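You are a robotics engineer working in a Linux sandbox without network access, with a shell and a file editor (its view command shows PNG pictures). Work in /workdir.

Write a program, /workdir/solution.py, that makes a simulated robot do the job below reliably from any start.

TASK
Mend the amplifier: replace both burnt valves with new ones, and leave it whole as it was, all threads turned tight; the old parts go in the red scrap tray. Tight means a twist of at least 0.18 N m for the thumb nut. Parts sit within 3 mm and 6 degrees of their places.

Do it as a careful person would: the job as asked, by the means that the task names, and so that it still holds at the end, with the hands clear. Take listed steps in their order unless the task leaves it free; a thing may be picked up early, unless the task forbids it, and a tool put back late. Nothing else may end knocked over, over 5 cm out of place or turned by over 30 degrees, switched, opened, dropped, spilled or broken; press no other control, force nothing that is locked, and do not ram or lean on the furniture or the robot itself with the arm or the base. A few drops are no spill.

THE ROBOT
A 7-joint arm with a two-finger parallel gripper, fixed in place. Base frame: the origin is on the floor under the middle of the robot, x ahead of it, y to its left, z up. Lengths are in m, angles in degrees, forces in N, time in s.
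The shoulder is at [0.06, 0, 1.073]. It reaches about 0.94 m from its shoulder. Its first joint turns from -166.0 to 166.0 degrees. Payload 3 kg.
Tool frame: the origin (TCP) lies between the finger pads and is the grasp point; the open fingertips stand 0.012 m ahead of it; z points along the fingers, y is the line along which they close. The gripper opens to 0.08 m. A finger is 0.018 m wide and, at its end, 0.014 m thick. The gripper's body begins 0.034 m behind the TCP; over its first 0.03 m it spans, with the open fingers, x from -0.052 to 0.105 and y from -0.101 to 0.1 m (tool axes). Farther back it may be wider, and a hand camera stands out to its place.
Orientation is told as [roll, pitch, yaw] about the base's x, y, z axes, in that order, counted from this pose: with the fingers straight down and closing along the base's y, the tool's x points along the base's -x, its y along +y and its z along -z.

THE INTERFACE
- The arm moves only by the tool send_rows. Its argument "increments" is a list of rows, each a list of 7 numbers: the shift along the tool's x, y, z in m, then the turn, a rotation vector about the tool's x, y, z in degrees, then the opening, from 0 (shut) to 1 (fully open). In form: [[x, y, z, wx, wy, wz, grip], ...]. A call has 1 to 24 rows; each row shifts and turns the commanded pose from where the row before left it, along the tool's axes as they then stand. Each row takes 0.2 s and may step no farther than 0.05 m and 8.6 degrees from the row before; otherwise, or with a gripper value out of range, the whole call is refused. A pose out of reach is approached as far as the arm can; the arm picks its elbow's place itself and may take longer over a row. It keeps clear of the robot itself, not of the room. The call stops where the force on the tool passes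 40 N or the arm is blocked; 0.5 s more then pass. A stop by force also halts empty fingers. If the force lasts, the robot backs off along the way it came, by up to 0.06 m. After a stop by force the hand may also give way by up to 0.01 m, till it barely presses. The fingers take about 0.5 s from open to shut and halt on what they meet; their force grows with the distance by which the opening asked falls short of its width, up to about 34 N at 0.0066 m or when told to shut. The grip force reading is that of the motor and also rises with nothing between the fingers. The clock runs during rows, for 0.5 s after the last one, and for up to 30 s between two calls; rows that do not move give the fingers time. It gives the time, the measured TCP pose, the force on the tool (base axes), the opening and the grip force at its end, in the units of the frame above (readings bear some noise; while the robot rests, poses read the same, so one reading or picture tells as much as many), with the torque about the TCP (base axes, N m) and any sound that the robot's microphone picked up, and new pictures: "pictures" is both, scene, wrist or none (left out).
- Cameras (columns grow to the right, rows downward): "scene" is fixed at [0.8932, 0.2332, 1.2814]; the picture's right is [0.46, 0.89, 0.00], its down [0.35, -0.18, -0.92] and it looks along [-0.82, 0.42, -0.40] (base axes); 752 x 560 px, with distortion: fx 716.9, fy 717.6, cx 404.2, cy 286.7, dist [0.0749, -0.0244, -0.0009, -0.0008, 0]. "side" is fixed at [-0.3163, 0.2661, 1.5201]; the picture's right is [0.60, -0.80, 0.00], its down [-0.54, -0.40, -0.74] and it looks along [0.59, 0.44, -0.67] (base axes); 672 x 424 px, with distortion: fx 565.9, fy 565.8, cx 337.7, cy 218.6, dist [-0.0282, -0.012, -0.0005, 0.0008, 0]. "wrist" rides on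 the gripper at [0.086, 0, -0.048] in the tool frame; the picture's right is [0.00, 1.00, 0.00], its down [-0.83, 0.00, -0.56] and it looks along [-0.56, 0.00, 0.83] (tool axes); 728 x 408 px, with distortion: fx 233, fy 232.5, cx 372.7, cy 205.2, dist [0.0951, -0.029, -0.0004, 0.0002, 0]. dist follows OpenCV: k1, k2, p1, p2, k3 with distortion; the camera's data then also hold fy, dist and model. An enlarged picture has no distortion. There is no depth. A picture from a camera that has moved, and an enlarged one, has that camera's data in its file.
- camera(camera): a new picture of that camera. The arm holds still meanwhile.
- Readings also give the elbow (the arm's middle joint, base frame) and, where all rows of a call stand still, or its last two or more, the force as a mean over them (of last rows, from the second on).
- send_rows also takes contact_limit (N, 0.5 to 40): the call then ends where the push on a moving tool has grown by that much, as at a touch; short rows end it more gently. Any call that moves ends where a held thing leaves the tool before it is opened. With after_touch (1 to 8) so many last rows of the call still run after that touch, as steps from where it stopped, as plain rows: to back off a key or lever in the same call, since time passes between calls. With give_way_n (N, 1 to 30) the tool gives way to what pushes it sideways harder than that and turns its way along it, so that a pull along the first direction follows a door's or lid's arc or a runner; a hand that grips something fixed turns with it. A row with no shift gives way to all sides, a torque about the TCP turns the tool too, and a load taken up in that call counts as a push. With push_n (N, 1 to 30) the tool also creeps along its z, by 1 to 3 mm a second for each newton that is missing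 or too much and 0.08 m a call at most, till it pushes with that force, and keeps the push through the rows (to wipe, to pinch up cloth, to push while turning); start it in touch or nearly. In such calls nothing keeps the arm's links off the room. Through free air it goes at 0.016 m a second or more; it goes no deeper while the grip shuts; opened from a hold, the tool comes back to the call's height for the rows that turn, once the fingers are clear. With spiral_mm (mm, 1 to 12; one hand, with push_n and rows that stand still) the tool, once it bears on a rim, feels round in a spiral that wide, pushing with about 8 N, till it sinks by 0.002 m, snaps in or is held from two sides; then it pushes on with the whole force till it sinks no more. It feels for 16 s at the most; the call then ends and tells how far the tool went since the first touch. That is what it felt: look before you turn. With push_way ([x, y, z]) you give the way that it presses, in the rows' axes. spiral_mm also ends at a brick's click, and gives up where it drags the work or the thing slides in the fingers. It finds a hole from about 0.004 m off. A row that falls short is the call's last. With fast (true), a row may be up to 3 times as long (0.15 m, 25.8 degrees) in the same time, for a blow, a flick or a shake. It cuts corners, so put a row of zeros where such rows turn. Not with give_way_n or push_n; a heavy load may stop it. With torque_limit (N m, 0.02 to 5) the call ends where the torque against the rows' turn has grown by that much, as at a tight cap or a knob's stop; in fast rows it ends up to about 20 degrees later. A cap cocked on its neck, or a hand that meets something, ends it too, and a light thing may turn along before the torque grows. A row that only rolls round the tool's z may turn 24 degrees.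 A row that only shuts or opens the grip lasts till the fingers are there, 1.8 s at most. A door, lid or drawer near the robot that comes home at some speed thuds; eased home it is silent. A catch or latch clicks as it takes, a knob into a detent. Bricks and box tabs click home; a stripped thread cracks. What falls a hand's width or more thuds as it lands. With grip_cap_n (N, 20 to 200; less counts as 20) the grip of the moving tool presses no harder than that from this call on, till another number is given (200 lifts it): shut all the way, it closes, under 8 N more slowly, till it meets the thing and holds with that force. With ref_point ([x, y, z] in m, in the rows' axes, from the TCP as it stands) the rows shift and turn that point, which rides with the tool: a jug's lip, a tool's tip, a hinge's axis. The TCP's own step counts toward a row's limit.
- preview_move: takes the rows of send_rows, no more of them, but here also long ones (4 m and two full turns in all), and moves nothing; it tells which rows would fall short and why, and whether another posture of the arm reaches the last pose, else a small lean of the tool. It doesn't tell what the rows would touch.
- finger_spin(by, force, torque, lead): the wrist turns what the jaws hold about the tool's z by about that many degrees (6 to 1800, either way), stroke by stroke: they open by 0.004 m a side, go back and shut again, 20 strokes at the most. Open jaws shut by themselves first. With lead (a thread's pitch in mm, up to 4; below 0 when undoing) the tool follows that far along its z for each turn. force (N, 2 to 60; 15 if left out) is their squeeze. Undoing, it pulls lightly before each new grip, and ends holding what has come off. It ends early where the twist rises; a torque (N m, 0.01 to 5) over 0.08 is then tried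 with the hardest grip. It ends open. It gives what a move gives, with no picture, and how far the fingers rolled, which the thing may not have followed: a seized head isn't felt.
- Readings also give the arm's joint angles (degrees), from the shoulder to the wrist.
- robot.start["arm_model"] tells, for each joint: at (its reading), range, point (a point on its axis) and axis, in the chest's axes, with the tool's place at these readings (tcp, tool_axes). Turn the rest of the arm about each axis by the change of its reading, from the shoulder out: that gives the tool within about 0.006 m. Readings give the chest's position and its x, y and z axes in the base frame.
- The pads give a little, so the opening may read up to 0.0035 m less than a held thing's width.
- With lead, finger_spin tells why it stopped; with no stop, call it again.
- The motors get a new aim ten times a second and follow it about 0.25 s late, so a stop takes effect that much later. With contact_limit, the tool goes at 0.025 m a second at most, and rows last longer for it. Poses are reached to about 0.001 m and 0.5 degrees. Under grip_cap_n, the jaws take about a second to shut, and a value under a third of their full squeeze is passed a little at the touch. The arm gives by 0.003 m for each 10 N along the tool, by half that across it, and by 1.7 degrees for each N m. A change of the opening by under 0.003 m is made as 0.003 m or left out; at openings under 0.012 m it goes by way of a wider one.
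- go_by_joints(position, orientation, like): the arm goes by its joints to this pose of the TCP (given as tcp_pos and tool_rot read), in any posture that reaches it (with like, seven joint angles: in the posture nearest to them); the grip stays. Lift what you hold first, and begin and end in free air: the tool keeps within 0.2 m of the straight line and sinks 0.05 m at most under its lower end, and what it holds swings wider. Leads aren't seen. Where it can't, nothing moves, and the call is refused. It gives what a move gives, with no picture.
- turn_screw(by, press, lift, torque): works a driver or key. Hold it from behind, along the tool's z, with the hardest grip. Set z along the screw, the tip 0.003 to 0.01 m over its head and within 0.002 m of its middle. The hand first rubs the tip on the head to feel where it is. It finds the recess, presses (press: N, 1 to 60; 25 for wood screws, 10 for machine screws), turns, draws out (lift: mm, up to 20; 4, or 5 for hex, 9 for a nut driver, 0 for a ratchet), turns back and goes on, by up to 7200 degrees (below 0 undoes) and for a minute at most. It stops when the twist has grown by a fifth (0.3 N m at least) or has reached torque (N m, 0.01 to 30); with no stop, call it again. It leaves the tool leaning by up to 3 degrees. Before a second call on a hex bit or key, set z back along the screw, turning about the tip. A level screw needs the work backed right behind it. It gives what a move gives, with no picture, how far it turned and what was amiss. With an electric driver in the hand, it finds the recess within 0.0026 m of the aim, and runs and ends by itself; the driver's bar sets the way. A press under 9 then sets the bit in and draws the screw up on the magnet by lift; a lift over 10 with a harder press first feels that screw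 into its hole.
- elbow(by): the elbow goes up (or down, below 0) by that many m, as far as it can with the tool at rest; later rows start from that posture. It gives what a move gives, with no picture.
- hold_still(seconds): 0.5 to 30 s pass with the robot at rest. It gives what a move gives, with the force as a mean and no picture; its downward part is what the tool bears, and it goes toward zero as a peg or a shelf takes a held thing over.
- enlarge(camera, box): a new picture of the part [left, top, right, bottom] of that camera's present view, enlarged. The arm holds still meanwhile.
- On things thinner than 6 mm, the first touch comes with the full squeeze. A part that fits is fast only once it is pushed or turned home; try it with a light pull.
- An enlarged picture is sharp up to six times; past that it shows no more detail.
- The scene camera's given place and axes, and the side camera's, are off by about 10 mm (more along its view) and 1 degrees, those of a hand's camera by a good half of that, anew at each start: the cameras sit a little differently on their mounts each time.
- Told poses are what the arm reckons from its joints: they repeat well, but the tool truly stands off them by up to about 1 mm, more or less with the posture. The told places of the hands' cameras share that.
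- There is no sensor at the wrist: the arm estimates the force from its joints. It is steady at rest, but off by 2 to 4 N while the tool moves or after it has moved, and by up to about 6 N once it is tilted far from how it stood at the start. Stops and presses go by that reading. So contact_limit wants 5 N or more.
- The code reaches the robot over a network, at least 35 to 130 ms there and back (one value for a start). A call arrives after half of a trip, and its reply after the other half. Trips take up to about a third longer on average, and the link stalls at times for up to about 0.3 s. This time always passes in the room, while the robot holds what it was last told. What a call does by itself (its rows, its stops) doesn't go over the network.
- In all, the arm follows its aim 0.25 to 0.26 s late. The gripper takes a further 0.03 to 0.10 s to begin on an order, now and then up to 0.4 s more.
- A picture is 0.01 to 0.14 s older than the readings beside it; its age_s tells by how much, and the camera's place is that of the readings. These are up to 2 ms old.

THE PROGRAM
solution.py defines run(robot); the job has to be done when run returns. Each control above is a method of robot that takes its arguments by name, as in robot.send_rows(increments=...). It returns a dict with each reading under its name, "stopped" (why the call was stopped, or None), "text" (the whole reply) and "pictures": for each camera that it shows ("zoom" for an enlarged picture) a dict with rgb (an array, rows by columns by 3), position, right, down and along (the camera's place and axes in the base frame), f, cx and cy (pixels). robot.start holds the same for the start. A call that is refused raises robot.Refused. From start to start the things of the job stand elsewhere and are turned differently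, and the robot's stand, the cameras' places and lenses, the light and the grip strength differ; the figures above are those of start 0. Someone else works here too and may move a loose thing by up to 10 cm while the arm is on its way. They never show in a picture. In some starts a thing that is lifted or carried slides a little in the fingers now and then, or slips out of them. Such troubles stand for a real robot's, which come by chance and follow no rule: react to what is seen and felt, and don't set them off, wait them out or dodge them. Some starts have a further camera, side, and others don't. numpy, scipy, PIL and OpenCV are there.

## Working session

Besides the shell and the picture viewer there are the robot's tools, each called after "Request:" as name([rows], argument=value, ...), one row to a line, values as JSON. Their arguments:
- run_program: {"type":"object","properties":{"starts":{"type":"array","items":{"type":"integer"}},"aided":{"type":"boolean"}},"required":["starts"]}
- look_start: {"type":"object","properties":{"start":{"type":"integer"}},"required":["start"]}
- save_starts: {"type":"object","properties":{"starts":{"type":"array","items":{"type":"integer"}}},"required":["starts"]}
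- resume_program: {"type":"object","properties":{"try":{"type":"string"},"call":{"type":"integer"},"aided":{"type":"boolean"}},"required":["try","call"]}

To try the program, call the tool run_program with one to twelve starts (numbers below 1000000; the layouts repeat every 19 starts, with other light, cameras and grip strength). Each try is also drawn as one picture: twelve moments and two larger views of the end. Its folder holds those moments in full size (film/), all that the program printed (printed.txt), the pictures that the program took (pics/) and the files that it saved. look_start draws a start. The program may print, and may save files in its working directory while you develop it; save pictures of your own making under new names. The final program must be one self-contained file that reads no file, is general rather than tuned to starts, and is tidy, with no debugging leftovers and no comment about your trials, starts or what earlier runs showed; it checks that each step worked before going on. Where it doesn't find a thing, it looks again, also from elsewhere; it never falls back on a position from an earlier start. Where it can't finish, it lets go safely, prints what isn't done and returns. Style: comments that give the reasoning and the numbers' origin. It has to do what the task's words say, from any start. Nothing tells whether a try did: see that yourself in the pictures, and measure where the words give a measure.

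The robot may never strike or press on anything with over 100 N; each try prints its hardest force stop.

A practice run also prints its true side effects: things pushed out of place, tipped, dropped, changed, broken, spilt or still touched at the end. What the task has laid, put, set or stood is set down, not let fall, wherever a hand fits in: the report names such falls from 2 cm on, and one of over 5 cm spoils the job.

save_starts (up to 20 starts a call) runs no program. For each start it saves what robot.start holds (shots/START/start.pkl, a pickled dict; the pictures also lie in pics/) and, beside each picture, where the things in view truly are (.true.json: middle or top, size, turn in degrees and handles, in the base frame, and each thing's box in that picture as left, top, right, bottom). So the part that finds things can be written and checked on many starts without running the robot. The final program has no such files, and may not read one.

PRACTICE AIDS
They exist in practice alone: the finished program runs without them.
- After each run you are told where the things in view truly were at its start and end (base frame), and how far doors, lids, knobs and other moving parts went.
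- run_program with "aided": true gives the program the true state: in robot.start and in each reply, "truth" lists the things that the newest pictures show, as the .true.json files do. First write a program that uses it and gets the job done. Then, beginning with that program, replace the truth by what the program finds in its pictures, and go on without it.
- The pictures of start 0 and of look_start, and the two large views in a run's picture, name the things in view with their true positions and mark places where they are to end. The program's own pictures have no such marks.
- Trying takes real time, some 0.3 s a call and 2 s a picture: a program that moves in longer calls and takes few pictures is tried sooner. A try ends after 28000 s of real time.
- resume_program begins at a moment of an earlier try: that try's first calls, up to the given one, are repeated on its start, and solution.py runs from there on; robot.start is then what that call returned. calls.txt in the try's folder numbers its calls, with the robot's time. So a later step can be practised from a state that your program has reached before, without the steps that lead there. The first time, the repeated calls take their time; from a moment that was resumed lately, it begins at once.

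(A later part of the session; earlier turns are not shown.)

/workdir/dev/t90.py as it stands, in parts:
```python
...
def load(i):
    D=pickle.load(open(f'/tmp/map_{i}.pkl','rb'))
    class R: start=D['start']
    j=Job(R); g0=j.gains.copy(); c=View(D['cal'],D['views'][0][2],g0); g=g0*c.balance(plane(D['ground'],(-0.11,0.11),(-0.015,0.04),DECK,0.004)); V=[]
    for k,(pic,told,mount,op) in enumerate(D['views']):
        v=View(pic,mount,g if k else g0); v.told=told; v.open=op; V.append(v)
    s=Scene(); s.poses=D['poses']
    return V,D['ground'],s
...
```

```bash
sed -n 1690,2140p /tmp/final_solution.py
```

```text
            if share > CONVINCING["amp"][1]:
                # A smaller change is within this measurement's error; the first one was finer.
                moved = np.linalg.norm(place(pose, [0.05, 0, 0]) - self.amp(0.05)) > 0.0015
                return self.move_amp(pose) if moved else None
        raise GiveUp("the amplifier was not found again")

    # Loose things

    def measure(self, name, views, pose, rough=True):
        """A resting thing's pose and the share of its outlines that the views confirm.

        A rough pose may be 15 mm and 20 degrees off, any other 3 mm and 3 degrees.
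        """
        outlines, solids = LOOKS[kind(name)][4], self.scene.solids(name, "bench", "clutter")
        if self.held:
            solids += SOLIDS[kind(self.held)](self.held_pose())
        if is_valve(name):
            return self.measure_valve(views, pose, solids, rough)
        if name == "nut" and rough:
            return self.measure_nut(views, pose, solids)
        pose = hunt(views, outlines, pose, [0.005, 0.005, 0, 0, 0, 4], solids) if rough else pose
        yaw_doubt = 0.01 if name == "nut" and abs(pose[1][2, 2]) > 0.9 else 5
        return fit(views, outlines, pose, [0.01, 0.01, 0.0004, 0.05, 0.05, yaw_doubt], [0.003, 0.0015, 0.001], solids)

    def measure_nut(self, views, pose, solids):
        """On the stud it may be at any height; after a fall it may lie on its head or side, or lean."""
        if same_seat(pose, *self.seats("nut")):
            trials = [(pose, [0.001, 0.001, 0.004, 0, 0, 0])]
        else:
            level = footing("nut", pose)
            trials = [(resting("nut", level, R), [0.005, 0.005, 0, 0, 0, 0]) for R in (np.eye(3), rot_y(180))]
            trials += [(resting("nut", level, rot_z(yaw) @ rot_y(tilt)), [0.005, 0.005, 0, 0, 0, 20])
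                       for yaw in range(0, 360, 60) for tilt in (NUT_LEAN, 90)]
        return most_convincing(fit(views, nut_outlines, hunt(views, nut_outlines, pose, spread, solids),
                                   np.maximum(np.divide(spread, 3), [0.002, 0.002, 0.0003, 0.05, 0.05, 0.01]),
                                   [0.002, 0.0015, 0.001], solids) for pose, spread in trials)

    def measure_valve(self, views, pose, solids, rough):
        if standing(pose):
            pose = hunt(views, upright_outlines, pose, [0.003, 0.003, 0, 0, 0, 0], solids) if rough else pose
            return fit(views, upright_outlines, pose, [0.002, 0.002, 0.0003, 0.1, 0.1, 0.01], [0.0015, 0.001], solids)
        if "holder" in self.scene.poses:        # its shaded side and its holes would pass for the black base
            views = [view.without([place(self.scene.poses["holder"], SKINS["holder"])], 0.0005) for view in views]
        reaches = [0.002, 0.0015, 0.001]
        if not rough:
            return fit(views, valve_outlines, pose, [0.001, 0.001, 0.0002, 0.1, 0.1, 1], reaches, solids)
        base, floor, found = place(pose, [0, 0, BASE_HEIGHT / 2]), footing("new", pose)[2], []
        # The base looks alike from either end; the dome and the spigot tell which way the valve points.
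        for yaw in heading(pose[1][:, 2]) + np.array([0, 180]):
            level = np.append((base + 0.019 * direction(yaw))[:2], floor)
            # On its base and its thinner glass a valve dips by 2 degrees; with its pins on the holder, by 11.
            for dip, doubt in ((2, 0.0), (11, 0.08)):
                pose = resting("new", level, rot_z(yaw) @ rot_y(90 + dip))
                pose = hunt(views, valve_outlines, pose, [0.006, 0.006, 0, 0, 0, 10], solids)
                pose, share = fit(views, valve_outlines, pose, [0.002, 0.002, 0.0004, 0.3, 0.3, 3], reaches, solids)
                ends = fit(views, end_outlines, pose, [0.0005] * 3 + [0.3] * 3, reaches[1:], solids)[1]
                # A valve's ends confirm at least 0.4 of their outlines, other black things about 0.2.
                found.append(((pose, min(share, ends + 0.25) - doubt), share + ends - 2 * doubt))
                yaw = heading(pose[1][:, 2])
        return most_convincing(found)[0]

    def close_views(self, name, pose):
        if is_valve(name) and not standing(pose):
            pins = heading(-pose[1][:, 2])
            sides = [(pins, 88), (pins - 50, 60), (pins + 50, 60)]
        else:
            sides = [(self.front(), 55 if is_valve(name) else 80), (self.front() + 45, 55)]
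        radius = RADIUS[kind(name)]
        return [self.look(middle(name, pose), radius, 0.12 + radius, *side) for side in sides]

    def examine(self, name, pose, views=None):
        """Look closely at a place. If the thing is there, the scene takes its measured pose."""
        self.scene.poses[name] = pose
        pose, share = self.measure(name, views or self.close_views(name, pose), pose)
        del self.scene.poses[name]
        refuted = sum(np.linalg.norm(middle(name, pose) - point) < 0.008 for point in self.misses) > 1
        if share > CONVINCING[kind(name)][1] and not refuted and not self.impossible(name, pose):
            self.scene.poses[name] = pose
        return name in self.scene.poses

    def impossible(self, name, pose):
        """Whether its twin lies there, or it would be inside the amplifier, whose black parts can pass for a valve."""
        twins = [middle(name, there) for other, there in self.scene.poses.items() if kind(other) == kind(name)]
        if any(np.linalg.norm(middle(name, pose) - twin) < 0.02 for twin in twins):
            return True
        if kind(name) not in SKINS or any(same_seat(pose, seat) for seat in self.seats(name)):
            return False
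        return nearest(amp_solids(self.scene.poses["amp"])[2:], place(pose, SKINS[kind(name)])).min() < -0.005

    def confirm(self, name):
        """One picture from where the hand is: is the thing still in its place? A loose one's is trimmed."""
        pose = self.scene.poses[name]
        now, share = self.measure(name, [self.picture(middle(name, pose), RADIUS[kind(name)])], pose, rough=False)
        if name == "amp" or self.mounted(name):
            return share > 0.25 and np.linalg.norm(now[0] - pose[0]) < 0.0035
        if share > 0.3:
            self.scene.poses[name] = now
        return share > 0.3

    def ground(self, point, height=0.0):
        return np.append(point[:2], self.scene.bench + height), self.scene.frame[1]

    def wide_view(self, centre, side=0.0):
        return self.look(self.ground(centre)[0], 0.19, 0.33, self.front() + side, 80)

    def pick_out(self, name, view, centre, half, heights=(0.0,), strictness=1.0):
        """Find a thing in a wide view: on each level, the likeliest places are looked at closely till one is it."""
        self.scene.poses.pop(name, None)
        solids = self.scene.solids("bench", "clutter")
        views = [view] if name in ("tray", "card") else None        # large enough to be measured from afar
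        for height in heights:
            spots = [pose for score, pose in spot(kind(name), view, self.ground(centre, height), half, solids, count=6)
                     if score > strictness * CONVINCING[kind(name)][0] and not self.impossible(name, pose)
                     and (self.on_deck(middle(name, pose)) if height else self.scene.inboard(pose[0]) > 0)]
            for p, R in spots[:2 if height else 3]:
                if self.examine(name, (p + TRAY_FLOOR * UP * self.in_tray(middle(name, (p, R))), R), views):
                    return True
        return False

    def find(self, name, near):
        """Search the seats and the bench round a place, then all over, then less choosily from another side."""
        self.scene.poses.pop(name, None)
        seats = self.vacant(self.sockets() + self.holes()) if is_valve(name) else self.seats(name)

        def on_a_seat(low, high):
            return any(self.examine(name, lifted(seat, THREAD * (name == "nut"))) for seat in seats
                       if low <= np.linalg.norm((seat[0] - near)[:2]) < high)

        def on_a_level(centre, side=0, strictness=1.0):
            heights = [0.0] if name in ("tray", "holder") else [0.0, DECK]
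            return self.pick_out(name, self.wide_view(centre, side), centre, 0.15, heights, strictness)

        centres = self.on_bench(0.29, -0.01), self.on_bench(0.0, -0.12), self.on_bench(0.0, 0.08)
        if not (on_a_seat(0.0, 0.03) or on_a_level(near) or on_a_seat(0.03, np.inf) or any(map(on_a_level, centres))
                or any(on_a_level(centre, 120, 0.6) for centre in (near, *centres))):
            raise GiveUp(f"{name} was not found")

    def find_again(self, name, last):
        """Look for a thing where it was last, and if it isn't there, round about."""
        if name == "tray" or kind(name) == "old" and self.in_tray(middle(name, last)):
            return self.check_tray([old for old in OLD if old == name or self.scrapped(old)])
        if name == "amp" or self.mounted(name):
            self.find_amp_again()
        if name in ("amp", "card") or name in self.scene.poses and self.examine(name, self.scene.poses[name]):
            return
        self.find(name, middle(name, last))
        # The bar and the holder look alike either way round; the lesser turn is the likelier one.
        p, R = self.scene.poses[name]
        if name in ("bar", "holder") and R[:, 0] @ last[1][:, 0] < 0:
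            self.scene.poses[name] = p, R @ rot_z(180)

    def scrapped(self, name):
        return name in self.scene.poses and self.in_tray(middle(name, self.scene.poses[name]))

    def check_tray(self, names):
        """These old valves should lie in the tray; any that it lacks is searched for."""
        count, poses = self.count_scrap()
        tray = self.scene.poses["tray"]
        poses += [resting("old", place(tray, [0, 0, TRAY_FLOOR]), tray[1] @ LYING)] * 2     # if they lie askew
        for k, name in enumerate(names):
            self.scene.poses[name] = poses[k]
            if count < k + 0.55:
                self.find(name, tray[0])

    def count_scrap(self):
        """Look into the tray. Returns how many valves' worth of its red is covered, and their poses."""
        for _ in range(3):
            last = self.scene.poses["tray"]
            view = self.look(last[0], RADIUS["tray"], 0.24, self.front(), 88)
            if self.examine("tray", last, [view]):
                floor = lifted(self.scene.poses["tray"], TRAY_FLOOR)
                x, y = np.subtract(TRAY_HALF, TRAY_WALL + 0.002)
                colours = Colours(*view.read_plane(plane(floor, (-x, x), (-y, y), BASE_RADIUS, 0.001)))
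                count = np.sum(colours.seen & (colours.red < 0.5)) / 2100       # mm2 of a lying valve
                spots = spot("old", view, floor, TRAY_HALF, count=2)
                return count, [pose for score, pose in spots if score > CONVINCING["old"][0] and self.in_tray(pose[0])]
            self.find("tray", last[0])
        raise GiveUp("the tray does not stay in its place")

    def find_standing(self, names):
        """See whether new valves that are not yet found stand in the holder."""
        views = self.close_views("holder", self.scene.poses["holder"])
        for hole in self.vacant(self.holes()):
            missing = [name for name in names if name not in self.scene.poses]
            if missing:
                self.examine(missing[0], hole, views)
        return all(name in self.scene.poses for name in names)

    def survey(self):
        overview, tray = self.find_amp()
        wide_card, corner = self.scene.poses["card"], self.amp(0.29, 0.16)
        if not self.pick_out("card", self.wide_view(corner), corner, (0.2, 0.05)):
            self.scene.poses["card"] = wide_card
        right = self.wide_view(self.amp(0.29, -0.01))
        for name, centre, half in (("tray", tray, 0.06), ("holder", self.amp(0.29, 0.03), 0.12)):
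            if not self.pick_out(name, right, centre, half):
                self.find(name, centre)
        self.find_standing(NEW)
        front = self.wide_view(self.amp(0.0, -0.12))
        for name in NEW:
            if not (name in self.scene.poses or self.pick_out(name, right, self.amp(0.29, 0.03), 0.13)
                    or self.pick_out(name, front, self.amp(0, -0.12), (0.2, 0.08))):
                self.find(name, self.amp(0.36, 0.08))
        self.scene.edge, clutter = map_bench([overview, right, front], self.scene.frame, self.scene.solids("bench"))
        self.scene.clutter = [clutter]

    def locate_mark(self, name):
        """Go round a standing valve till its mark shows; its pose is then turned to face that way."""
        pose = self.scene.poses[name]
        unseen, tried = np.ones(360, bool), []
        for _ in range(5):
            # Next comes the side with the most that is still unseen, and that was not tried yet.
            gain = ndimage.uniform_filter1d(unseen.astype(float), 110, mode="wrap")
            azimuths = np.arange(360) + heading(pose[1][:, 0])
            gain -= 0.001 * np.abs(wrap(azimuths - self.front())) + sum(np.abs(wrap(azimuths - a)) < 25 for a in tried)
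            tried.append(azimuths[np.argmax(gain)])
            view = self.look(place(pose, [0, 0, 0.014]), 0.035, 0.15, tried[-1], 48)
            now, share = self.measure(name, [view], pose)
            clear = find_mark(view, now, self.scene.solids(name, "bench", "clutter"))
            if share < 0.35:
                raise Mishap(name, "it does not stand where it did")
            unseen &= np.isnan(clear)
            if np.any(clear > 0.2):
                self.scene.poses[name] = now[0], now[1] @ rot_z(np.nanargmax(clear))
                return True
        return False


# ---------------------------------------------------------------------------------------------
# Taking and putting.
# ---------------------------------------------------------------------------------------------

GRIP = 40.0             # N; above what the jaws have, but under a cap they shut gently
STILL = np.zeros(6)


class Handler(Finder):
    def __init__(self, robot):
        self.grasp = None       # the latest one
        self.doubted = {}       # the last known poses of things that have to be looked at again
        self.vetoed = None      # the thing that a picture from the hover has just failed to show
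        self.snapped = False    # whether a snap was heard since the latest grip
        self.refusals = 0       # how often the held thing would not go where it should
        super().__init__(robot)

    def note(self, reply):
        """Every reply is checked for a slip."""
        super().note(reply)
        self.snapped |= "snap" in reply["text"]
        name = self.held
        if name:
            gone = self.opening < 0.005 or "left the tool" in (reply["stopped"] or "")
            if gone or abs(self.opening - self.grasp.width) > 0.006:
                self.doubted[name] = self.held_pose()
                self.held, self.grasp = None if gone else name, self.grasp._replace(width=self.opening)
                raise Mishap(name, "it slipped out of the fingers" if gone else "it turned in the fingers")
        return reply

    def check_from_hover(self, name):
        """Things get moved. A view may also just be a poor one, so it can't object twice running."""
        if not self.confirm(name) and self.vetoed != name:
            self.vetoed = name
            raise Mishap(name, "it does not seem to be where it was")
        self.vetoed = None

    def fail(self, tool, name, message):
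        """Give up this try; the next one will avoid this pose of the tool if it can."""
        self.failed.append(tool)
        self.refusals += 1
        raise Mishap(name, message)

    def grip(self, plan):
        """Go to a thing, look at it once more from just above, and shut the jaws on it."""
        name, grasp = plan.name, plan.grasp
        tool = chain(plan.start, grasp.pose)
        self.grasp, self.asked_opening = grasp, grasp.width + 2 * grasp.gap
        self.travel(tool[0] + HOVER * UP, tool[1])
        before = self.scene.poses[name]
        self.check_from_hover(name)
        p, R = chain(self.scene.poses[name], chain(inverse(before), tool))
        if self.lower(p, R) > 0.0035:
            self.fail(tool, name, "a finger met something on its way down")
        self.set_opening(0.0, grip_cap_n=GRIP)
        # The pads give, so the opening reads up to 3.5 mm short. If it reads long, they hold something else too.
        if not -0.004 < self.opening - grasp.width < 0.0015:
            self.misses += (middle(name, before),) * (self.opening < 0.002)
            self.fail(tool, name, "the jaws did not shut to its width")
        self.hold(name)

    def hold(self, name):
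        self.held, self.in_hand = name, inverse(self.grasp.pose)
        self.snapped, self.refusals, self.misses = False, 0, ()
        self.scene.poses.pop(name, None)

    def take(self, plan):
        """Grip a thing and lift it. The bar comes off its stud and then straight out over the front."""
        off_stud = plan.name == "bar" and self.mounted("bar")
        self.grip(plan)
        self.lift(STUD_TOP - POST_TOP + 0.006 if off_stud else HOVER)
        if off_stud:
            self.step_out()

    def lift(self, by):
        """Raise the held thing. None weighs 2 N, so with a pull of 12 it is caught and would drag others along."""
        p, before, name = self.p, self.force[2], self.held
        self.rise(by)
        if self.force[2] < min(before, 0.0) - 12:
            self.move(p, step=0.012)
            self.release((p, self.R))
            self.doubted["amp"] = self.scene.poses["amp"]
            raise Mishap(name, "it is caught")

    def step_out(self):
        """From over the stud to over the bench; between the amplifier's parts the hand can't pick up."""
        self.move(self.p + 0.08 * direction(self.front()), step=0.02)

    def carry(self, goals):
        """Bring the held thing over the best of these goals, and return the tool's pose for it."""
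        for may_have_slid in (True, False):
            pairs = [(pose, self.grasp) for pose, _ in goals]
            costs = self.rate(self.held, pairs) + [cost for _, cost in goals] if goals else []
            if not np.isfinite(costs).any():
                raise NoRoom(f"there is no room where {self.held} should go")
            p, R = chain(goals[np.argmin(costs)][0], self.grasp.pose)
            self.travel(p + HOVER * UP, R)
            if not (may_have_slid and self.allow_for_slide()):
                return p, R

    def allow_for_slide(self):
        """A valve that is held from above can slide 30 mm and still hang on. Tells whether it has slid.

        Other grasps drop their thing much sooner, and the camera doesn't see it from the side.
        """
        if not is_valve(self.held) or self.in_hand[1][2, 2] > -0.75:
            return False
        pose, slides = self.held_pose(), np.arange(11) * 0.003
        view = self.picture(middle(self.held, pose), 0.06)
        shares = [fit([view], held_outlines, lifted(pose, -slide), [0.0005] * 3 + [0.3] * 3, [0.0015, 0.001])[1]
                  for slide in slides]
        if max(shares) < max(shares[:2]) + 0.2:         # by chance, a wrong place gains up to 0.13
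            return False
        self.in_hand = lifted(self.in_hand, -slides[np.argmax(shares)])
        self.grasp = self.grasp._replace(pose=inverse(self.in_hand))
        return True

    def open_jaws(self):
        self.set_opening(self.grasp.width + 2 * self.grasp.gap)

    def release(self, tool):
        """Let go of the held thing, which should now rest as that pose of the tool has it."""
        name, self.held = self.held, None
        self.scene.poses[name] = self.doubted[name] = chain(tool, self.in_hand)
        self.open_jaws()
        self.rise()

    def set_down(self, p, R):
        """Lower the held thing till it touches.

        If that is much too soon, some loose thing has been moved into the way. If it is so at other places
        too, the thing has slid in the fingers, and the touch is the bench after all.
        """
        if self.lower(p, R, beyond=0.015) > 0.012 * (1 + self.refusals):
            self.doubted.update({name: self.scene.poses[name] for name in ("tray", "holder") if name != self.held})
            self.fail((p, R), self.closest(), f"{self.held} met something on its way down")
        self.release((p, R))

    def feel_in(self, p, R, rim, spiral):
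        """Lower a part into its place; if it lands on a rim, this high up, feel round for the way in.

        Returns how far above its place it ends.
        """
        if 0.6 * rim < self.lower(p, R, beyond=0.008) < rim + 0.005:
            self.send([STILL] * 3, push_n=8, push_way=(self.R.T @ -UP).tolist(), spiral_mm=spiral)
        return self.p[2] - p[2]

    def push_home(self):
        """Push harder in steps of about 4 N till the socket snaps, then ease off without pulling.

        It snaps at about 22 N, and a few millimetres of pull would pop the valve out again.
        """
        stopped, pushed = None, 0.0
        while not (self.snapped or stopped) and self.force[2] < 32 and pushed < 0.034:
            stopped = self.shift(-0.002 * UP)
            pushed = 0.0 if stopped else pushed + 0.002     # a stop takes the push back by itself
        self.shift(max(0.0, pushed - 0.002) * UP)

    def back_off(self):
        """After a mishap: open the jaws unless they hold something properly, and get clear."""
        if not self.held and self.asked_opening < self.opening + 0.002:
            self.set_opening(self.opening + 0.01)
        if self.clearances(self.p[None], self.R[None], self.q[None])[0] < 0.02:
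            self.rise()

    def let_go_here(self):
        """The last resort: set the held thing down on whatever is under it."""
        self.lower(np.append(self.p[:2], self.scene.bench + FINGERTIP), self.R)
        self.release((self.p, self.R))


# ---------------------------------------------------------------------------------------------
# Where each thing can be held, and where it can be put.
# ---------------------------------------------------------------------------------------------

UPRIGHTING = grasp_at([0, 0, 0.049], 2 * GLASS_RADIUS, 70, 180, 0.005)      # the usual grasp for it


def laid(flat, cost, steepest=30):
    """A valve that came upright is laid with its base down and its dome raised by some degrees."""
    floor = place(flat, VALVE_SKIN)[:, 2].min()
    turns = [(flat[1] @ rot_y(-raised), raised / 8) for raised in range(0, steepest + 1, 15)]
    return [((np.append(flat[0][:2], resting("old", floor * UP, R)[0][2]), R), cost + more) for R, more in turns]


class Porter(Handler):
    holder_home = None      # where the holder stood before it was moved aside

    def holds(self, name):
        """Pairs of grasps and of the poses that the thing may be taken to have."""
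        pose = self.scene.poses[name]
        if name == "nut":
            return [(nut_grasps() + nut_end_grasps(), spun(pose, range(0, 360, 15)))]
        if name == "bar":
            return [(bar_grasps(), [(pose, 0)])]
        if name == "holder":
            # At the end of its reach the hand has to lean; the jaws then tip the light block a little.
            tipped = [(chain(pose, (0.018 * (UP - rot_x(a) @ UP), rot_x(a))), abs(a) / 3) for a in (0, -8, 8)]
            return [(holder_grasps(), tipped)]
        if standing(pose):
            return [(top_grasps(range(-40, 41, 10)), spun(pose, range(0, 360, 15)))]
        # A lying valve is round, so the jaws may close a little off the level.
        return [(side_grasps(), spun(pose, range(-24, 25, 6), 0.1)),
                (end_grasps(), spun(pose, range(-48, 49, 8), 0.02))]

    def plan_move(self, name, goals):
        return cheapest([self.plan(name, grasps, starts, goals) for grasps, starts in self.holds(name)])

    def parking(self, name, avoid=None):
        """Places on the bare bench at which the hand has room; avoid are points to keep clear of."""
        yaws = self.front() + np.arange(0, 360, 30)
        if is_valve(name):
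            # With its dome toward the robot, a valve is taken by a hand that leans away from it.
            turns = [(rot_z(yaw) @ rot_y(92), abs(wrap(yaw - self.front())) / 90) for yaw in yaws]
            places = self.free_places(name, turns, 0.012, self.on_bench(0.10, -0.13), 96, avoid)
            later = self.rate(name, [(pose, UPRIGHTING) for pose, _ in places]) if places else []
            steepest = 75 if name == self.held else 30      # once it is held, the grasp is not free to choose
            return [pair for (pose, cost), more in zip(places, later) if np.isfinite(more)
                    for pair in laid(pose, cost + more, steepest)]
        if name == "holder":
            p, R = self.holder_home or self.scene.poses[name]
            turns = [(R @ rot_z(yaw), abs(yaw) / 30) for yaw in (0, -15, 15, 90)]
            places = [(pose, cost + self.uprighting_cost(pose))
```

```bash
cd /workdir/dev; python3 final.py >/dev/null; cp /tmp/final_solution.py ../solution.py; cp /tmp/final_solution.py v8/final_solution.py; python3 -m py_compile ../solution.py && grep -n -i -E "\bopen\(|pickle|truth|#DEV|say\(|\btrial|start [0-9]|layout" ../solution.py; md5sum ../solution.py
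```

```text
1717:            trials = [(pose, [0.001, 0.001, 0.004, 0, 0, 0])]
1720:            trials = [(resting("nut", level, R), [0.005, 0.005, 0, 0, 0, 0]) for R in (np.eye(3), rot_y(180))]
1721:            trials += [(resting("nut", level, rot_z(yaw) @ rot_y(tilt)), [0.005, 0.005, 0, 0, 0, 20])
1725:                                   [0.002, 0.0015, 0.001], solids) for pose, spread in trials)
56fc12dc9af0b53fca605e3c2c0da058  ../solution.py
```

Request:
run_program(starts=[600,601,602,603,604,605,606,607,608,609,610,611])

```text
start 600: the program ran to its end; ended at 884 s after 279 calls; force stops 0; side effects: none; picture: runs/051_start600/film.png
truly, at the start (base frame, m): retainer bar middle [0.032, 0.725, 0.874], turned -45.0 degrees; power valve middle [0.376, 0.544, 0.755], turned -70.0 degrees; power valve middle [0.327, 0.47, 0.756], turned 14.0 degrees; thumb nut middle [0.032, 0.725, 0.885], turned -45.0 degrees; burnt valve middle [0.005, 0.752, 0.829], turned -45.0 degrees; burnt valve middle [0.059, 0.698, 0.829], turned -45.0 degrees; red scrap tray top [0.147, 0.46, 0.744], turned 145.0 degrees; scrap tray middle [0.147, 0.46, 0.756], turned -35.0 degrees; switch washer middle [0.24, 0.305, 0.756], turned -45.0 degrees; switch nut middle [0.277, 0.269, 0.758], turned -45.0 degrees; small pickup ring middle [0.309, 0.309, 0.757], turned 45.0 degrees
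truly, at the end (base frame, m): retainer bar middle [0.033, 0.725, 0.874], turned -45.0 degrees; power valve middle [0.059, 0.698, 0.829], turned -45.0 degrees; power valve middle [0.005, 0.752, 0.829], turned -44.0 degrees; thumb nut middle [0.032, 0.725, 0.885], turned -81.0 degrees; burnt valve middle [0.117, 0.484, 0.76], turned -37.0 degrees; burnt valve middle [0.18, 0.432, 0.76], turned 117.0 degrees; red scrap tray top [0.147, 0.46, 0.744], turned 145.0 degrees; scrap tray middle [0.147, 0.46, 0.756], turned -35.0 degrees; valve holder middle [0.263, 0.567, 0.752], turned -45.0 degrees; switch washer middle [0.241, 0.305, 0.756], turned -45.0 degrees; small pickup ring middle [0.309, 0.309, 0.757], turned 45.0 degrees; switch nut middle [0.277, 0.269, 0.758], turned -45.0 degrees; large pickup ring middle [0.357, 0.357, 0.757], turned 45.0 degrees; parts board middle [0.366, 0.365, 0.749], turned -45.0 degrees; bridge pickup middle [0.407, 0.406, 0.761], turned 45.0 degrees; switch tip middle [0.308, 0.237, 0.756], turned -45.0 degrees
The amplifier is mended.

start 601: the program ran to its end; ended at 982 s after 318 calls; force stops 0; side effects: none; picture: runs/051_start601/film.png
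truly, at the start (base frame, m): retainer bar middle [0.492, 0.407, 0.874], turned -45.0 degrees; power valve middle [0.742, 0.295, 0.755], turned -146.0 degrees; power valve middle [0.762, 0.17, 0.756], turned 77.0 degrees; thumb nut middle [0.491, 0.407, 0.885], turned -45.0 degrees; burnt valve middle [0.465, 0.433, 0.829], turned -45.0 degrees; burnt valve middle [0.518, 0.38, 0.829], turned -45.0 degrees; red scrap tray top [0.608, 0.115, 0.744], turned 142.0 degrees
truly, at the end (base frame, m): retainer bar middle [0.492, 0.407, 0.874], turned -45.0 degrees; power valve middle [0.518, 0.38, 0.829], turned -45.0 degrees; power valve middle [0.464, 0.433, 0.829], turned -46.0 degrees; thumb nut middle [0.491, 0.407, 0.885], turned -79.0 degrees; burnt valve middle [0.583, 0.138, 0.759], turned 144.0 degrees; burnt valve middle [0.643, 0.096, 0.76], turned -36.0 degrees; red scrap tray top [0.608, 0.115, 0.744], turned 142.0 degrees; scrap tray middle [0.608, 0.115, 0.756], turned -38.0 degrees; switch washer middle [0.7, -0.013, 0.756], turned -45.0 degrees; valve holder middle [0.723, 0.249, 0.752], turned -45.0 degrees; small pickup ring middle [0.769, -0.009, 0.757], turned 45.0 degrees; large pickup ring middle [0.817, 0.039, 0.757], turned 45.0 degrees; switch nut middle [0.737, -0.05, 0.758], turned -45.0 degrees; parts board middle [0.825, 0.047, 0.749], turned -45.0 degrees; bridge pickup middle [0.866, 0.088, 0.761], turned 45.0 degrees; switch tip middle [0.768, -0.081, 0.756], turned -45.0 degrees
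nut: it slipped out of the fingers
The amplifier is mended.

start 602: the program ran to its end; ended at 882 s after 276 calls; force stops 0; side effects: none; picture: runs/051_start602/film.png
truly, at the start (base frame, m): retainer bar middle [0.315, 0.513, 0.874], turned -45.0 degrees; power valve middle [0.623, 0.362, 0.761], turned -2.0 degrees; power valve middle [0.505, 0.333, 0.755], turned 36.0 degrees; thumb nut middle [0.315, 0.513, 0.885], turned -45.0 degrees; burnt valve middle [0.288, 0.54, 0.829], turned -45.0 degrees; burnt valve middle [0.342, 0.486, 0.829], turned -45.0 degrees; red scrap tray top [0.426, 0.249, 0.744], turned 138.0 degrees; amplifier chassis middle [0.339, 0.537, 0.815], turned -45.0 degrees
truly, at the end (base frame, m): retainer bar middle [0.315, 0.513, 0.874], turned -45.0 degrees; power valve middle [0.341, 0.486, 0.829], turned -45.0 degrees; power valve middle [0.288, 0.539, 0.829], turned -45.0 degrees; thumb nut middle [0.315, 0.512, 0.885], turned -84.0 degrees; burnt valve middle [0.396, 0.247, 0.76], turned -135.0 degrees; burnt valve middle [0.455, 0.223, 0.76], turned 125.0 degrees; red scrap tray top [0.426, 0.249, 0.744], turned 138.0 degrees; scrap tray middle [0.426, 0.249, 0.756], turned -42.0 degrees; valve holder middle [0.519, 0.383, 0.752], turned -45.0 degrees; switch washer middle [0.523, 0.093, 0.756], turned -45.0 degrees; small pickup ring middle [0.592, 0.097, 0.757], turned 45.0 degrees; switch nut middle [0.56, 0.057, 0.758], turned -45.0 degrees; large pickup ring middle [0.64, 0.145, 0.757], turned 45.0 degrees; parts board middle [0.648, 0.153, 0.749], turned -45.0 degrees; bridge pickup middle [0.689, 0.194, 0.761], turned 45.0 degrees; switch tip middle [0.591, 0.025, 0.756], turned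 -45.0 degrees
The amplifier is mended.

start 603: the program ran to its end; ended at 889 s after 283 calls; force stops 0; side effects: none; picture: runs/051_start603/film.png
truly, at the start (base frame, m): retainer bar middle [0.492, 0.548, 0.874], turned -45.0 degrees; power valve middle [0.69, 0.366, 0.755], turned 26.0 degrees; power valve middle [0.791, 0.442, 0.756], turned 43.0 degrees; thumb nut middle [0.491, 0.548, 0.885], turned -45.0 degrees; burnt valve middle [0.465, 0.575, 0.829], turned -45.0 degrees; burnt valve middle [0.518, 0.521, 0.829], turned -45.0 degrees; red scrap tray top [0.617, 0.292, 0.744], turned 133.0 degrees
truly, at the end (base frame, m): retainer bar middle [0.492, 0.548, 0.874], turned -45.0 degrees; power valve middle [0.518, 0.521, 0.829], turned -44.0 degrees; power valve middle [0.464, 0.575, 0.829], turned -43.0 degrees; thumb nut middle [0.491, 0.548, 0.885], turned -83.0 degrees; burnt valve middle [0.586, 0.296, 0.76], turned 42.0 degrees; burnt valve middle [0.647, 0.267, 0.76], turned -45.0 degrees; red scrap tray top [0.617, 0.292, 0.744], turned 133.0 degrees; scrap tray middle [0.617, 0.292, 0.756], turned -47.0 degrees; valve holder middle [0.704, 0.423, 0.752], turned -38.0 degrees; switch washer middle [0.7, 0.129, 0.756], turned -45.0 degrees; small pickup ring middle [0.769, 0.132, 0.757], turned 45.0 degrees; large pickup ring middle [0.817, 0.18, 0.757], turned 45.0 degrees; switch nut middle [0.737, 0.092, 0.758], turned -45.0 degrees; parts board middle [0.825, 0.189, 0.749], turned -45.0 degrees; bridge pickup middle [0.866, 0.23, 0.761], turned 45.0 degrees; switch tip middle [0.768, 0.061, 0.756], turned -45.0 degrees
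The amplifier is mended.

start 604: the program ran to its end; ended at 948 s after 306 calls; force stops 0; side effects: none; picture: runs/051_start604/film.png
truly, at the start (base frame, m): retainer bar middle [0.173, 0.725, 0.874], turned -45.0 degrees; power valve middle [0.393, 0.609, 0.755], turned -140.0 degrees; power valve middle [0.438, 0.546, 0.756], turned 125.0 degrees; thumb nut middle [0.173, 0.725, 0.885], turned -45.0 degrees; burnt valve middle [0.146, 0.752, 0.829], turned -45.0 degrees; burnt valve middle [0.2, 0.698, 0.829], turned -45.0 degrees; red scrap tray top [0.278, 0.45, 0.744], turned 134.0 degrees
truly, at the end (base frame, m): retainer bar middle [0.174, 0.725, 0.874], turned -45.0 degrees; power valve middle [0.2, 0.698, 0.829], turned -44.0 degrees; power valve middle [0.146, 0.751, 0.829], turned -45.0 degrees; thumb nut middle [0.173, 0.725, 0.885], turned -68.0 degrees; burnt valve middle [0.255, 0.481, 0.76], turned -49.0 degrees; burnt valve middle [0.311, 0.423, 0.76], turned 104.0 degrees; red scrap tray top [0.278, 0.45, 0.744], turned 134.0 degrees; scrap tray middle [0.278, 0.45, 0.756], turned -46.0 degrees; valve holder middle [0.359, 0.571, 0.752], turned -43.0 degrees; switch washer middle [0.382, 0.305, 0.756], turned -45.0 degrees; small pickup ring middle [0.45, 0.309, 0.757], turned 45.0 degrees; switch nut middle [0.419, 0.269, 0.758], turned -45.0 degrees; large pickup ring middle [0.499, 0.357, 0.757], turned 45.0 degrees; parts board middle [0.507, 0.366, 0.749], turned -45.0 degrees; switch tip middle [0.45, 0.238, 0.756], turned -45.0 degrees; bridge pickup middle [0.548, 0.407, 0.761], turned 45.0 degrees
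The amplifier is mended.

start 605: the program ran to its end; ended at 811 s after 260 calls; force stops 0; side effects: none; picture: runs/051_start605/film.png
truly, at the start (base frame, m): retainer bar middle [0.456, 0.513, 0.874], turned -45.0 degrees; power valve middle [0.676, 0.294, 0.755], turned -146.0 degrees; power valve middle [0.757, 0.295, 0.755], turned -4.0 degrees; thumb nut middle [0.456, 0.513, 0.885], turned -45.0 degrees; burnt valve middle [0.429, 0.54, 0.829], turned -45.0 degrees; burnt valve middle [0.483, 0.486, 0.829], turned -45.0 degrees; red scrap tray top [0.573, 0.239, 0.744], turned 126.0 degrees; amplifier chassis middle [0.481, 0.537, 0.815], turned -45.0 degrees
truly, at the end (base frame, m): retainer bar middle [0.456, 0.513, 0.874], turned -46.0 degrees; power valve middle [0.429, 0.539, 0.829], turned -45.0 degrees; power valve middle [0.483, 0.486, 0.829], turned -46.0 degrees; thumb nut middle [0.456, 0.513, 0.885], turned -59.0 degrees; burnt valve middle [0.566, 0.185, 0.769], turned -74.0 degrees; burnt valve middle [0.545, 0.27, 0.76], turned -8.0 degrees; red scrap tray top [0.566, 0.232, 0.744], turned 125.0 degrees; scrap tray middle [0.566, 0.232, 0.756], turned -55.0 degrees; switch washer middle [0.655, 0.112, 0.756], turned -46.0 degrees; small pickup ring middle [0.723, 0.114, 0.757], turned 44.0 degrees; switch nut middle [0.69, 0.075, 0.758], turned -46.0 degrees; valve holder middle [0.684, 0.377, 0.752], turned -48.0 degrees; large pickup ring middle [0.772, 0.161, 0.757], turned 44.0 degrees; parts board middle [0.781, 0.17, 0.749], turned -46.0 degrees; switch tip middle [0.721, 0.043, 0.756], turned -46.0 degrees; bridge pickup middle [0.823, 0.21, 0.761], turned 44.0 degrees
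The amplifier is mended.

start 606: the program ran to its end; ended at 859 s after 269 calls; force stops 0; side effects: none; picture: runs/051_start606/film.png
truly, at the start (base frame, m): retainer bar middle [0.244, 0.513, 0.874], turned -45.0 degrees; power valve middle [0.547, 0.352, 0.756], turned -159.0 degrees; power valve middle [0.533, 0.286, 0.756], turned 107.0 degrees; thumb nut middle [0.244, 0.513, 0.885], turned -45.0 degrees; burnt valve middle [0.217, 0.54, 0.829], turned -45.0 degrees; burnt valve middle [0.271, 0.486, 0.829], turned -45.0 degrees; red scrap tray top [0.362, 0.249, 0.744], turned 148.0 degrees; scrap tray middle [0.362, 0.249, 0.756], turned -32.0 degrees
truly, at the end (base frame, m): retainer bar middle [0.244, 0.513, 0.874], turned -45.0 degrees; power valve middle [0.217, 0.539, 0.829], turned -45.0 degrees; power valve middle [0.271, 0.486, 0.829], turned -44.0 degrees; thumb nut middle [0.244, 0.512, 0.885], turned 111.0 degrees; burnt valve middle [0.336, 0.242, 0.76], turned -124.0 degrees; burnt valve middle [0.395, 0.226, 0.76], turned 139.0 degrees; red scrap tray top [0.362, 0.249, 0.744], turned 148.0 degrees; scrap tray middle [0.362, 0.249, 0.756], turned -32.0 degrees; valve holder middle [0.47, 0.347, 0.752], turned -46.0 degrees; switch washer middle [0.453, 0.093, 0.756], turned -45.0 degrees; small pickup ring middle [0.521, 0.097, 0.757], turned 45.0 degrees; switch nut middle [0.489, 0.057, 0.758], turned -45.0 degrees; large pickup ring middle [0.569, 0.145, 0.757], turned 45.0 degrees; parts board middle [0.578, 0.153, 0.749], turned -45.0 degrees; bridge pickup middle [0.619, 0.194, 0.761], turned 45.0 degrees; switch tip middle [0.52, 0.025, 0.756], turned -45.0 degrees
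The amplifier is mended.

start 607: the program ran to its end; ended at 1147 s after 336 calls; force stops 0; side effects: none; picture: runs/051_start607/film.png
truly, at the start (base frame, m): retainer bar middle [0.562, 0.548, 0.874], turned -45.0 degrees; power valve middle [0.819, 0.386, 0.756], turned -159.0 degrees; power valve middle [0.546, 0.44, 0.755], turned -64.0 degrees; thumb nut middle [0.562, 0.548, 0.885], turned -45.0 degrees; burnt valve middle [0.535, 0.575, 0.829], turned -45.0 degrees; burnt valve middle [0.589, 0.521, 0.829], turned -45.0 degrees; red scrap tray top [0.704, 0.261, 0.744], turned 138.0 degrees
truly, at the end (base frame, m): retainer bar middle [0.562, 0.548, 0.874], turned -45.0 degrees; power valve middle [0.535, 0.574, 0.829], turned -44.0 degrees; power valve middle [0.588, 0.52, 0.829], turned -44.0 degrees; thumb nut middle [0.562, 0.547, 0.885], turned -139.0 degrees; burnt valve middle [0.659, 0.253, 0.76], turned 36.0 degrees; burnt valve middle [0.734, 0.262, 0.76], turned 50.0 degrees; red scrap tray top [0.704, 0.261, 0.744], turned 138.0 degrees; scrap tray middle [0.704, 0.261, 0.756], turned -42.0 degrees; valve holder middle [0.817, 0.328, 0.752], turned -40.0 degrees; switch washer middle [0.771, 0.129, 0.756], turned -45.0 degrees; small pickup ring middle [0.839, 0.132, 0.757], turned 45.0 degrees; large pickup ring middle [0.887, 0.18, 0.757], turned 45.0 degrees; parts board middle [0.896, 0.189, 0.749], turned -45.0 degrees; switch nut middle [0.808, 0.092, 0.758], turned -45.0 degrees; bridge pickup middle [0.937, 0.23, 0.761], turned 45.0 degrees; switch tip middle [0.839, 0.061, 0.756], turned -45.0 degrees
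nut: it slipped out of the fingers
The amplifier is mended.

start 608: the program ran to its end; ended at 986 s after 312 calls; force stops 0; side effects: none; picture: runs/051_start608/film.png
truly, at the start (base frame, m): retainer bar middle [0.06, 0.685, 0.874], turned 0.0 degrees; power valve middle [0.316, 0.687, 0.755], turned 76.0 degrees; power valve middle [0.37, 0.802, 0.755], turned 82.0 degrees; thumb nut middle [0.06, 0.685, 0.885], turned 0.0 degrees; burnt valve middle [0.022, 0.685, 0.829], turned 0.0 degrees; burnt valve middle [0.098, 0.685, 0.829], turned 0.0 degrees; red scrap tray top [0.327, 0.574, 0.744], turned 173.0 degrees
truly, at the end (base frame, m): retainer bar middle [0.06, 0.685, 0.874], turned 0.0 degrees; power valve middle [0.098, 0.685, 0.829], turned -1.0 degrees; power valve middle [0.022, 0.685, 0.829], turned 0.0 degrees; thumb nut middle [0.06, 0.685, 0.885], turned -31.0 degrees; burnt valve middle [0.367, 0.574, 0.76], turned -10.0 degrees; burnt valve middle [0.291, 0.574, 0.76], turned 40.0 degrees; red scrap tray top [0.327, 0.574, 0.744], turned 173.0 degrees; scrap tray middle [0.327, 0.574, 0.756], turned -7.0 degrees; valve holder middle [0.346, 0.724, 0.752], turned -1.0 degrees; switch washer middle [0.504, 0.536, 0.756], turned 0.0 degrees; small pickup ring middle [0.55, 0.587, 0.757], turned 90.0 degrees; switch nut middle [0.556, 0.536, 0.758], turned 0.0 degrees; large pickup ring middle [0.55, 0.655, 0.757], turned 90.0 degrees; parts board middle [0.55, 0.667, 0.749], turned 0.0 degrees; amplifier chassis middle [0.06, 0.72, 0.815], turned 0.0 degrees; bridge pickup middle [0.55, 0.725, 0.761], turned 90.0 degrees
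The amplifier is mended.

start 609: the program ran to its end; ended at 918 s after 281 calls; force stops 0; side effects: none; picture: runs/051_start609/film.png
truly, at the start (base frame, m): retainer bar middle [0.562, 0.477, 0.874], turned -45.0 degrees; power valve middle [0.88, 0.284, 0.755], turned 129.0 degrees; power valve middle [0.796, 0.255, 0.755], turned 36.0 degrees; thumb nut middle [0.562, 0.477, 0.885], turned -45.0 degrees; burnt valve middle [0.535, 0.504, 0.829], turned -45.0 degrees; burnt valve middle [0.589, 0.45, 0.829], turned -45.0 degrees; red scrap tray top [0.693, 0.179, 0.744], turned 140.0 degrees; scrap tray middle [0.693, 0.179, 0.756], turned -40.0 degrees
truly, at the end (base frame, m): retainer bar middle [0.562, 0.477, 0.874], turned -45.0 degrees; power valve middle [0.535, 0.504, 0.829], turned -45.0 degrees; power valve middle [0.589, 0.45, 0.829], turned -45.0 degrees; thumb nut middle [0.562, 0.477, 0.885], turned -100.0 degrees; burnt valve middle [0.726, 0.156, 0.76], turned -43.0 degrees; burnt valve middle [0.658, 0.2, 0.76], turned -37.0 degrees; red scrap tray top [0.693, 0.178, 0.744], turned 140.0 degrees; scrap tray middle [0.693, 0.178, 0.756], turned -40.0 degrees; switch washer middle [0.771, 0.058, 0.756], turned -45.0 degrees; small pickup ring middle [0.839, 0.062, 0.757], turned 45.0 degrees; large pickup ring middle [0.887, 0.11, 0.757], turned 45.0 degrees; valve holder middle [0.79, 0.346, 0.752], turned -59.0 degrees; switch nut middle [0.808, 0.021, 0.758], turned -45.0 degrees; parts board middle [0.896, 0.118, 0.749], turned -45.0 degrees; bridge pickup middle [0.937, 0.159, 0.761], turned 45.0 degrees; switch tip middle [0.839, -0.01, 0.756], turned -45.0 degrees
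The amplifier is mended.

start 610: the program ran to its end; ended at 903 s after 280 calls; force stops 0; side effects: none; picture: runs/051_start610/film.png
truly, at the start (base frame, m): retainer bar middle [0.785, 0.09, 0.874], turned -90.0 degrees; power valve middle [0.881, -0.281, 0.755], turned 75.0 degrees; power valve middle [0.786, -0.24, 0.755], turned -10.0 degrees; thumb nut middle [0.785, 0.09, 0.885], turned -90.0 degrees; burnt valve middle [0.785, 0.128, 0.829], turned -90.0 degrees; burnt valve middle [0.785, 0.052, 0.829], turned -90.0 degrees; red scrap tray top [0.683, -0.225, 0.744], turned 94.0 degrees
truly, at the end (base frame, m): retainer bar middle [0.785, 0.09, 0.874], turned -90.0 degrees; power valve middle [0.785, 0.128, 0.829], turned -90.0 degrees; power valve middle [0.785, 0.052, 0.829], turned -90.0 degrees; thumb nut middle [0.785, 0.09, 0.885], turned 68.0 degrees; burnt valve middle [0.683, -0.184, 0.76], turned -87.0 degrees; burnt valve middle [0.693, -0.263, 0.76], turned -84.0 degrees; red scrap tray top [0.683, -0.225, 0.744], turned 94.0 degrees; scrap tray middle [0.683, -0.225, 0.756], turned -86.0 degrees; switch washer middle [0.636, -0.354, 0.756], turned -90.0 degrees; valve holder middle [0.839, -0.196, 0.752], turned -89.0 degrees; small pickup ring middle [0.687, -0.4, 0.757], turned 0.0 degrees; switch nut middle [0.636, -0.406, 0.758], turned -90.0 degrees; large pickup ring middle [0.755, -0.4, 0.757], turned 0.0 degrees; parts board middle [0.767, -0.4, 0.749], turned -90.0 degrees; switch tip middle [0.636, -0.45, 0.756], turned -90.0 degrees; bridge pickup middle [0.825, -0.4, 0.761], turned 0.0 degrees
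The amplifier is mended.

start 611: the program ran to its end; ended at 995 s after 333 calls; force stops 0; side effects: none; picture: runs/051_start611/film.png
truly, at the start (base frame, m): retainer bar middle [0.456, 0.442, 0.874], turned -45.0 degrees; power valve middle [0.66, 0.26, 0.756], turned 34.0 degrees; power valve middle [0.758, 0.252, 0.755], turned 114.0 degrees; thumb nut middle [0.456, 0.442, 0.885], turned -45.0 degrees; burnt valve middle [0.429, 0.469, 0.829], turned -45.0 degrees; burnt valve middle [0.483, 0.415, 0.829], turned -45.0 degrees; red scrap tray top [0.571, 0.171, 0.744], turned 119.0 degrees
truly, at the end (base frame, m): retainer bar middle [0.455, 0.442, 0.874], turned -45.0 degrees; power valve middle [0.483, 0.415, 0.829], turned -47.0 degrees; power valve middle [0.429, 0.469, 0.829], turned -44.0 degrees; thumb nut middle [0.456, 0.442, 0.885], turned -10.0 degrees; burnt valve middle [0.593, 0.131, 0.759], turned 121.0 degrees; burnt valve middle [0.546, 0.177, 0.76], turned -167.0 degrees; red scrap tray top [0.571, 0.171, 0.744], turned 119.0 degrees; scrap tray middle [0.571, 0.171, 0.756], turned -61.0 degrees; switch washer middle [0.665, 0.023, 0.756], turned -45.0 degrees; valve holder middle [0.669, 0.29, 0.752], turned -41.0 degrees; small pickup ring middle [0.733, 0.026, 0.757], turned 45.0 degrees; switch nut middle [0.701, -0.014, 0.758], turned -45.0 degrees; large pickup ring middle [0.781, 0.074, 0.757], turned 45.0 degrees; parts board middle [0.79, 0.083, 0.749], turned -45.0 degrees; bridge pickup middle [0.831, 0.124, 0.761], turned 45.0 degrees; switch tip middle [0.733, -0.045, 0.756], turned -45.0 degrees
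nut: it slipped out of the fingers
The amplifier is mended.
```

View /workdir/runs/051_start605/film.png

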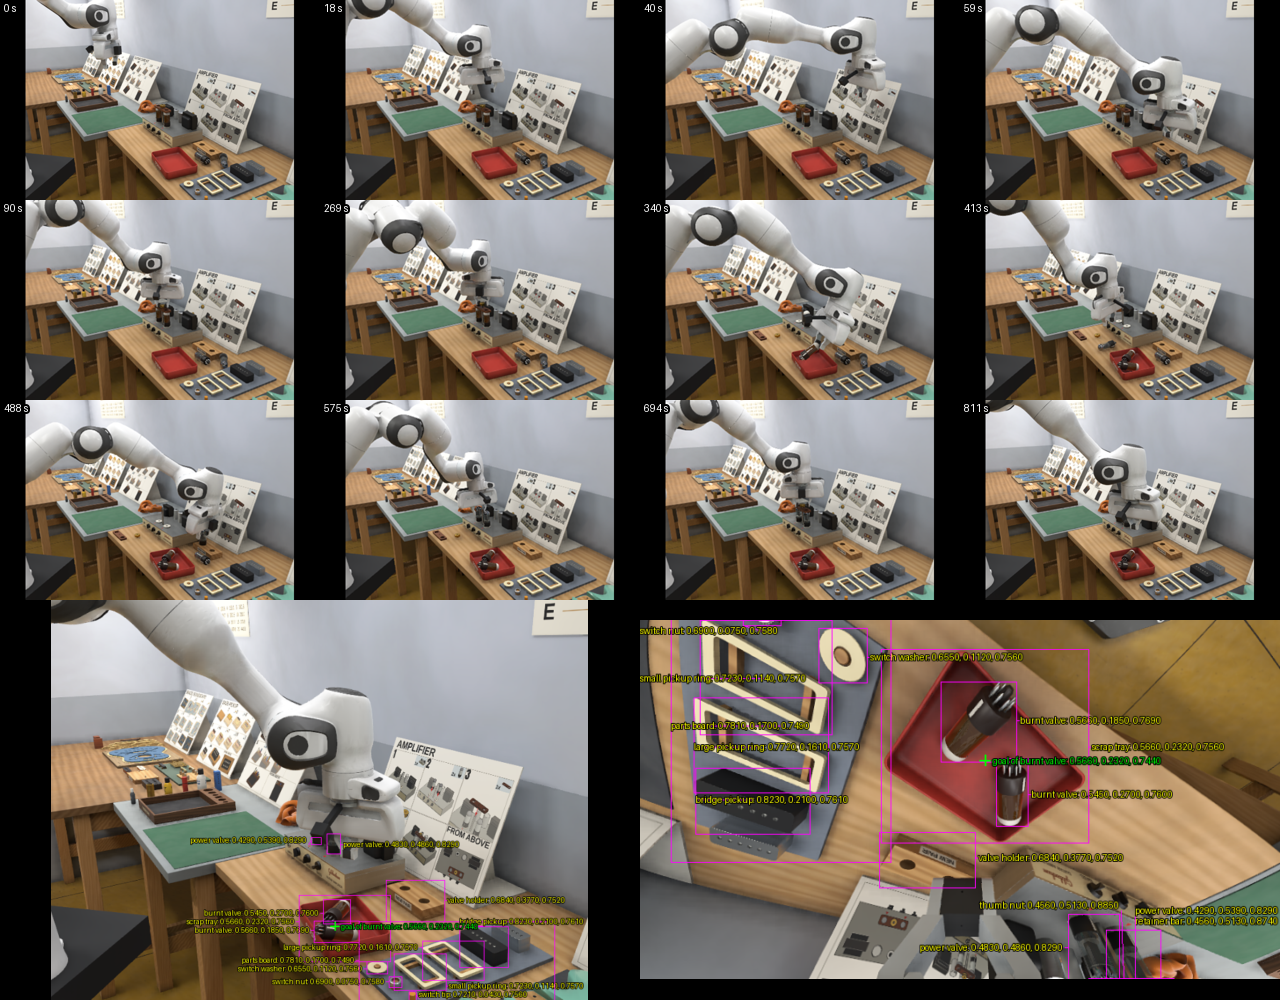

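```bash
cd /workdir; python3 - <<'E'
import json,glob
for s in (607,609,605):
    n=[k for k in range(400,460) if k%19==s%19][0]
    seen={}
    for f in glob.glob(f'shots/{n}/**/*.true.json',recursive=True):
        d=json.load(open(f))
        for t in (d if isinstance(d,list) else d.get('things',d)):
            if isinstance(t,dict) and 'holder' in t.get('name',''): seen[f]=t
    print(s,n,list(seen.values())[:1])
E
ls runs/051_start605 runs/051_start605/pics | head -80; cat runs/051_start605/calls.txt | sed -n 60,125p | cut -c1-170
```

```text
607 417 []
609 400 []
605 415 []
runs/051_start605:
calls.txt
film
film.png
pics
printed.txt
solution.py

runs/051_start605/pics:
000_scene.json
000_scene.png
000_side.json
000_side.png
000_wrist.json
000_wrist.png
002_wrist.json
002_wrist.png
005_zoom.json
005_zoom.png
007_zoom.json
007_zoom.png
010_zoom.json
010_zoom.png
012_zoom.json
012_zoom.png
015_zoom.json
015_zoom.png
017_zoom.json
017_zoom.png
027_zoom.json
027_zoom.png
029_zoom.json
029_zoom.png
032_zoom.json
032_zoom.png
034_zoom.json
034_zoom.png
036_zoom.json
036_zoom.png
038_zoom.json
038_zoom.png
041_zoom.json
041_zoom.png
043_zoom.json
043_zoom.png
046_zoom.json
046_zoom.png
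048_zoom.json
048_zoom.png
051_zoom.json
051_zoom.png
053_zoom.json
053_zoom.png
055_zoom.json
055_zoom.png
058_zoom.json
058_zoom.png
082_zoom.json
082_zoom.png
084_zoom.json
084_zoom.png
086_zoom.json
086_zoom.png
097_zoom.json
097_zoom.png
100_zoom.json
100_zoom.png
102_zoom.json
102_zoom.png
109_zoom.json
109_zoom.png
110_zoom.json
110_zoom.png
116_zoom.json
116_zoom.png
118_zoom.json
118_zoom.png
124_zoom.json
124_zoom.png
125_zoom.json
60 278.5 s send_rows
61 281.1 s send_rows
62 286.1 s send_rows
63 287.0 s send_rows
64 288.4 s send_rows
65 289.4 s send_rows
66 289.5 s enlarge
67 290.7 s send_rows
68 290.8 s enlarge
69 298.2 s send_rows
70 298.3 s enlarge
71 302.9 s send_rows
72 303.9 s send_rows
73 305.0 s send_rows
74 306.5 s send_rows
75 309.2 s send_rows
76 314.2 s send_rows
77 315.2 s send_rows
78 316.5 s send_rows
79 318.2 s send_rows
80 318.3 s enlarge
81 319.3 s send_rows
82 319.4 s enlarge
83 327.3 s send_rows
84 327.4 s enlarge
85 332.0 s send_rows
86 332.9 s send_rows
87 334.3 s send_rows
88 340.0 s send_rows
89 340.7 s send_rows
90 340.8 s enlarge
91 341.0 s enlarge
92 346.4 s send_rows
93 347.4 s send_rows
94 348.3 s send_rows
95 349.7 s send_rows
96 351.7 s send_rows
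97 351.8 s enlarge
98 357.6 s send_rows
99 357.6 s enlarge
100 362.3 s send_rows
101 363.2 s send_rows
102 364.6 s send_rows
103 367.4 s send_rows
104 367.5 s enlarge
105 367.7 s enlarge
106 372.9 s send_rows
107 373.6 s send_rows
108 374.9 s send_rows
109 376.6 s send_rows
110 376.6 s enlarge
111 388.4 s send_rows
112 388.4 s enlarge
113 393.0 s send_rows
114 394.0 s send_rows
115 395.3 s send_rows
116 400.0 s send_rows
117 404.9 s send_rows
118 405.9 s send_rows
119 407.2 s send_rows
120 408.5 s send_rows
121 408.5 s enlarge
122 413.0 s send_rows
123 413.1 s enlarge
124 415.7 s send_rows
125 415.8 s enlarge
```

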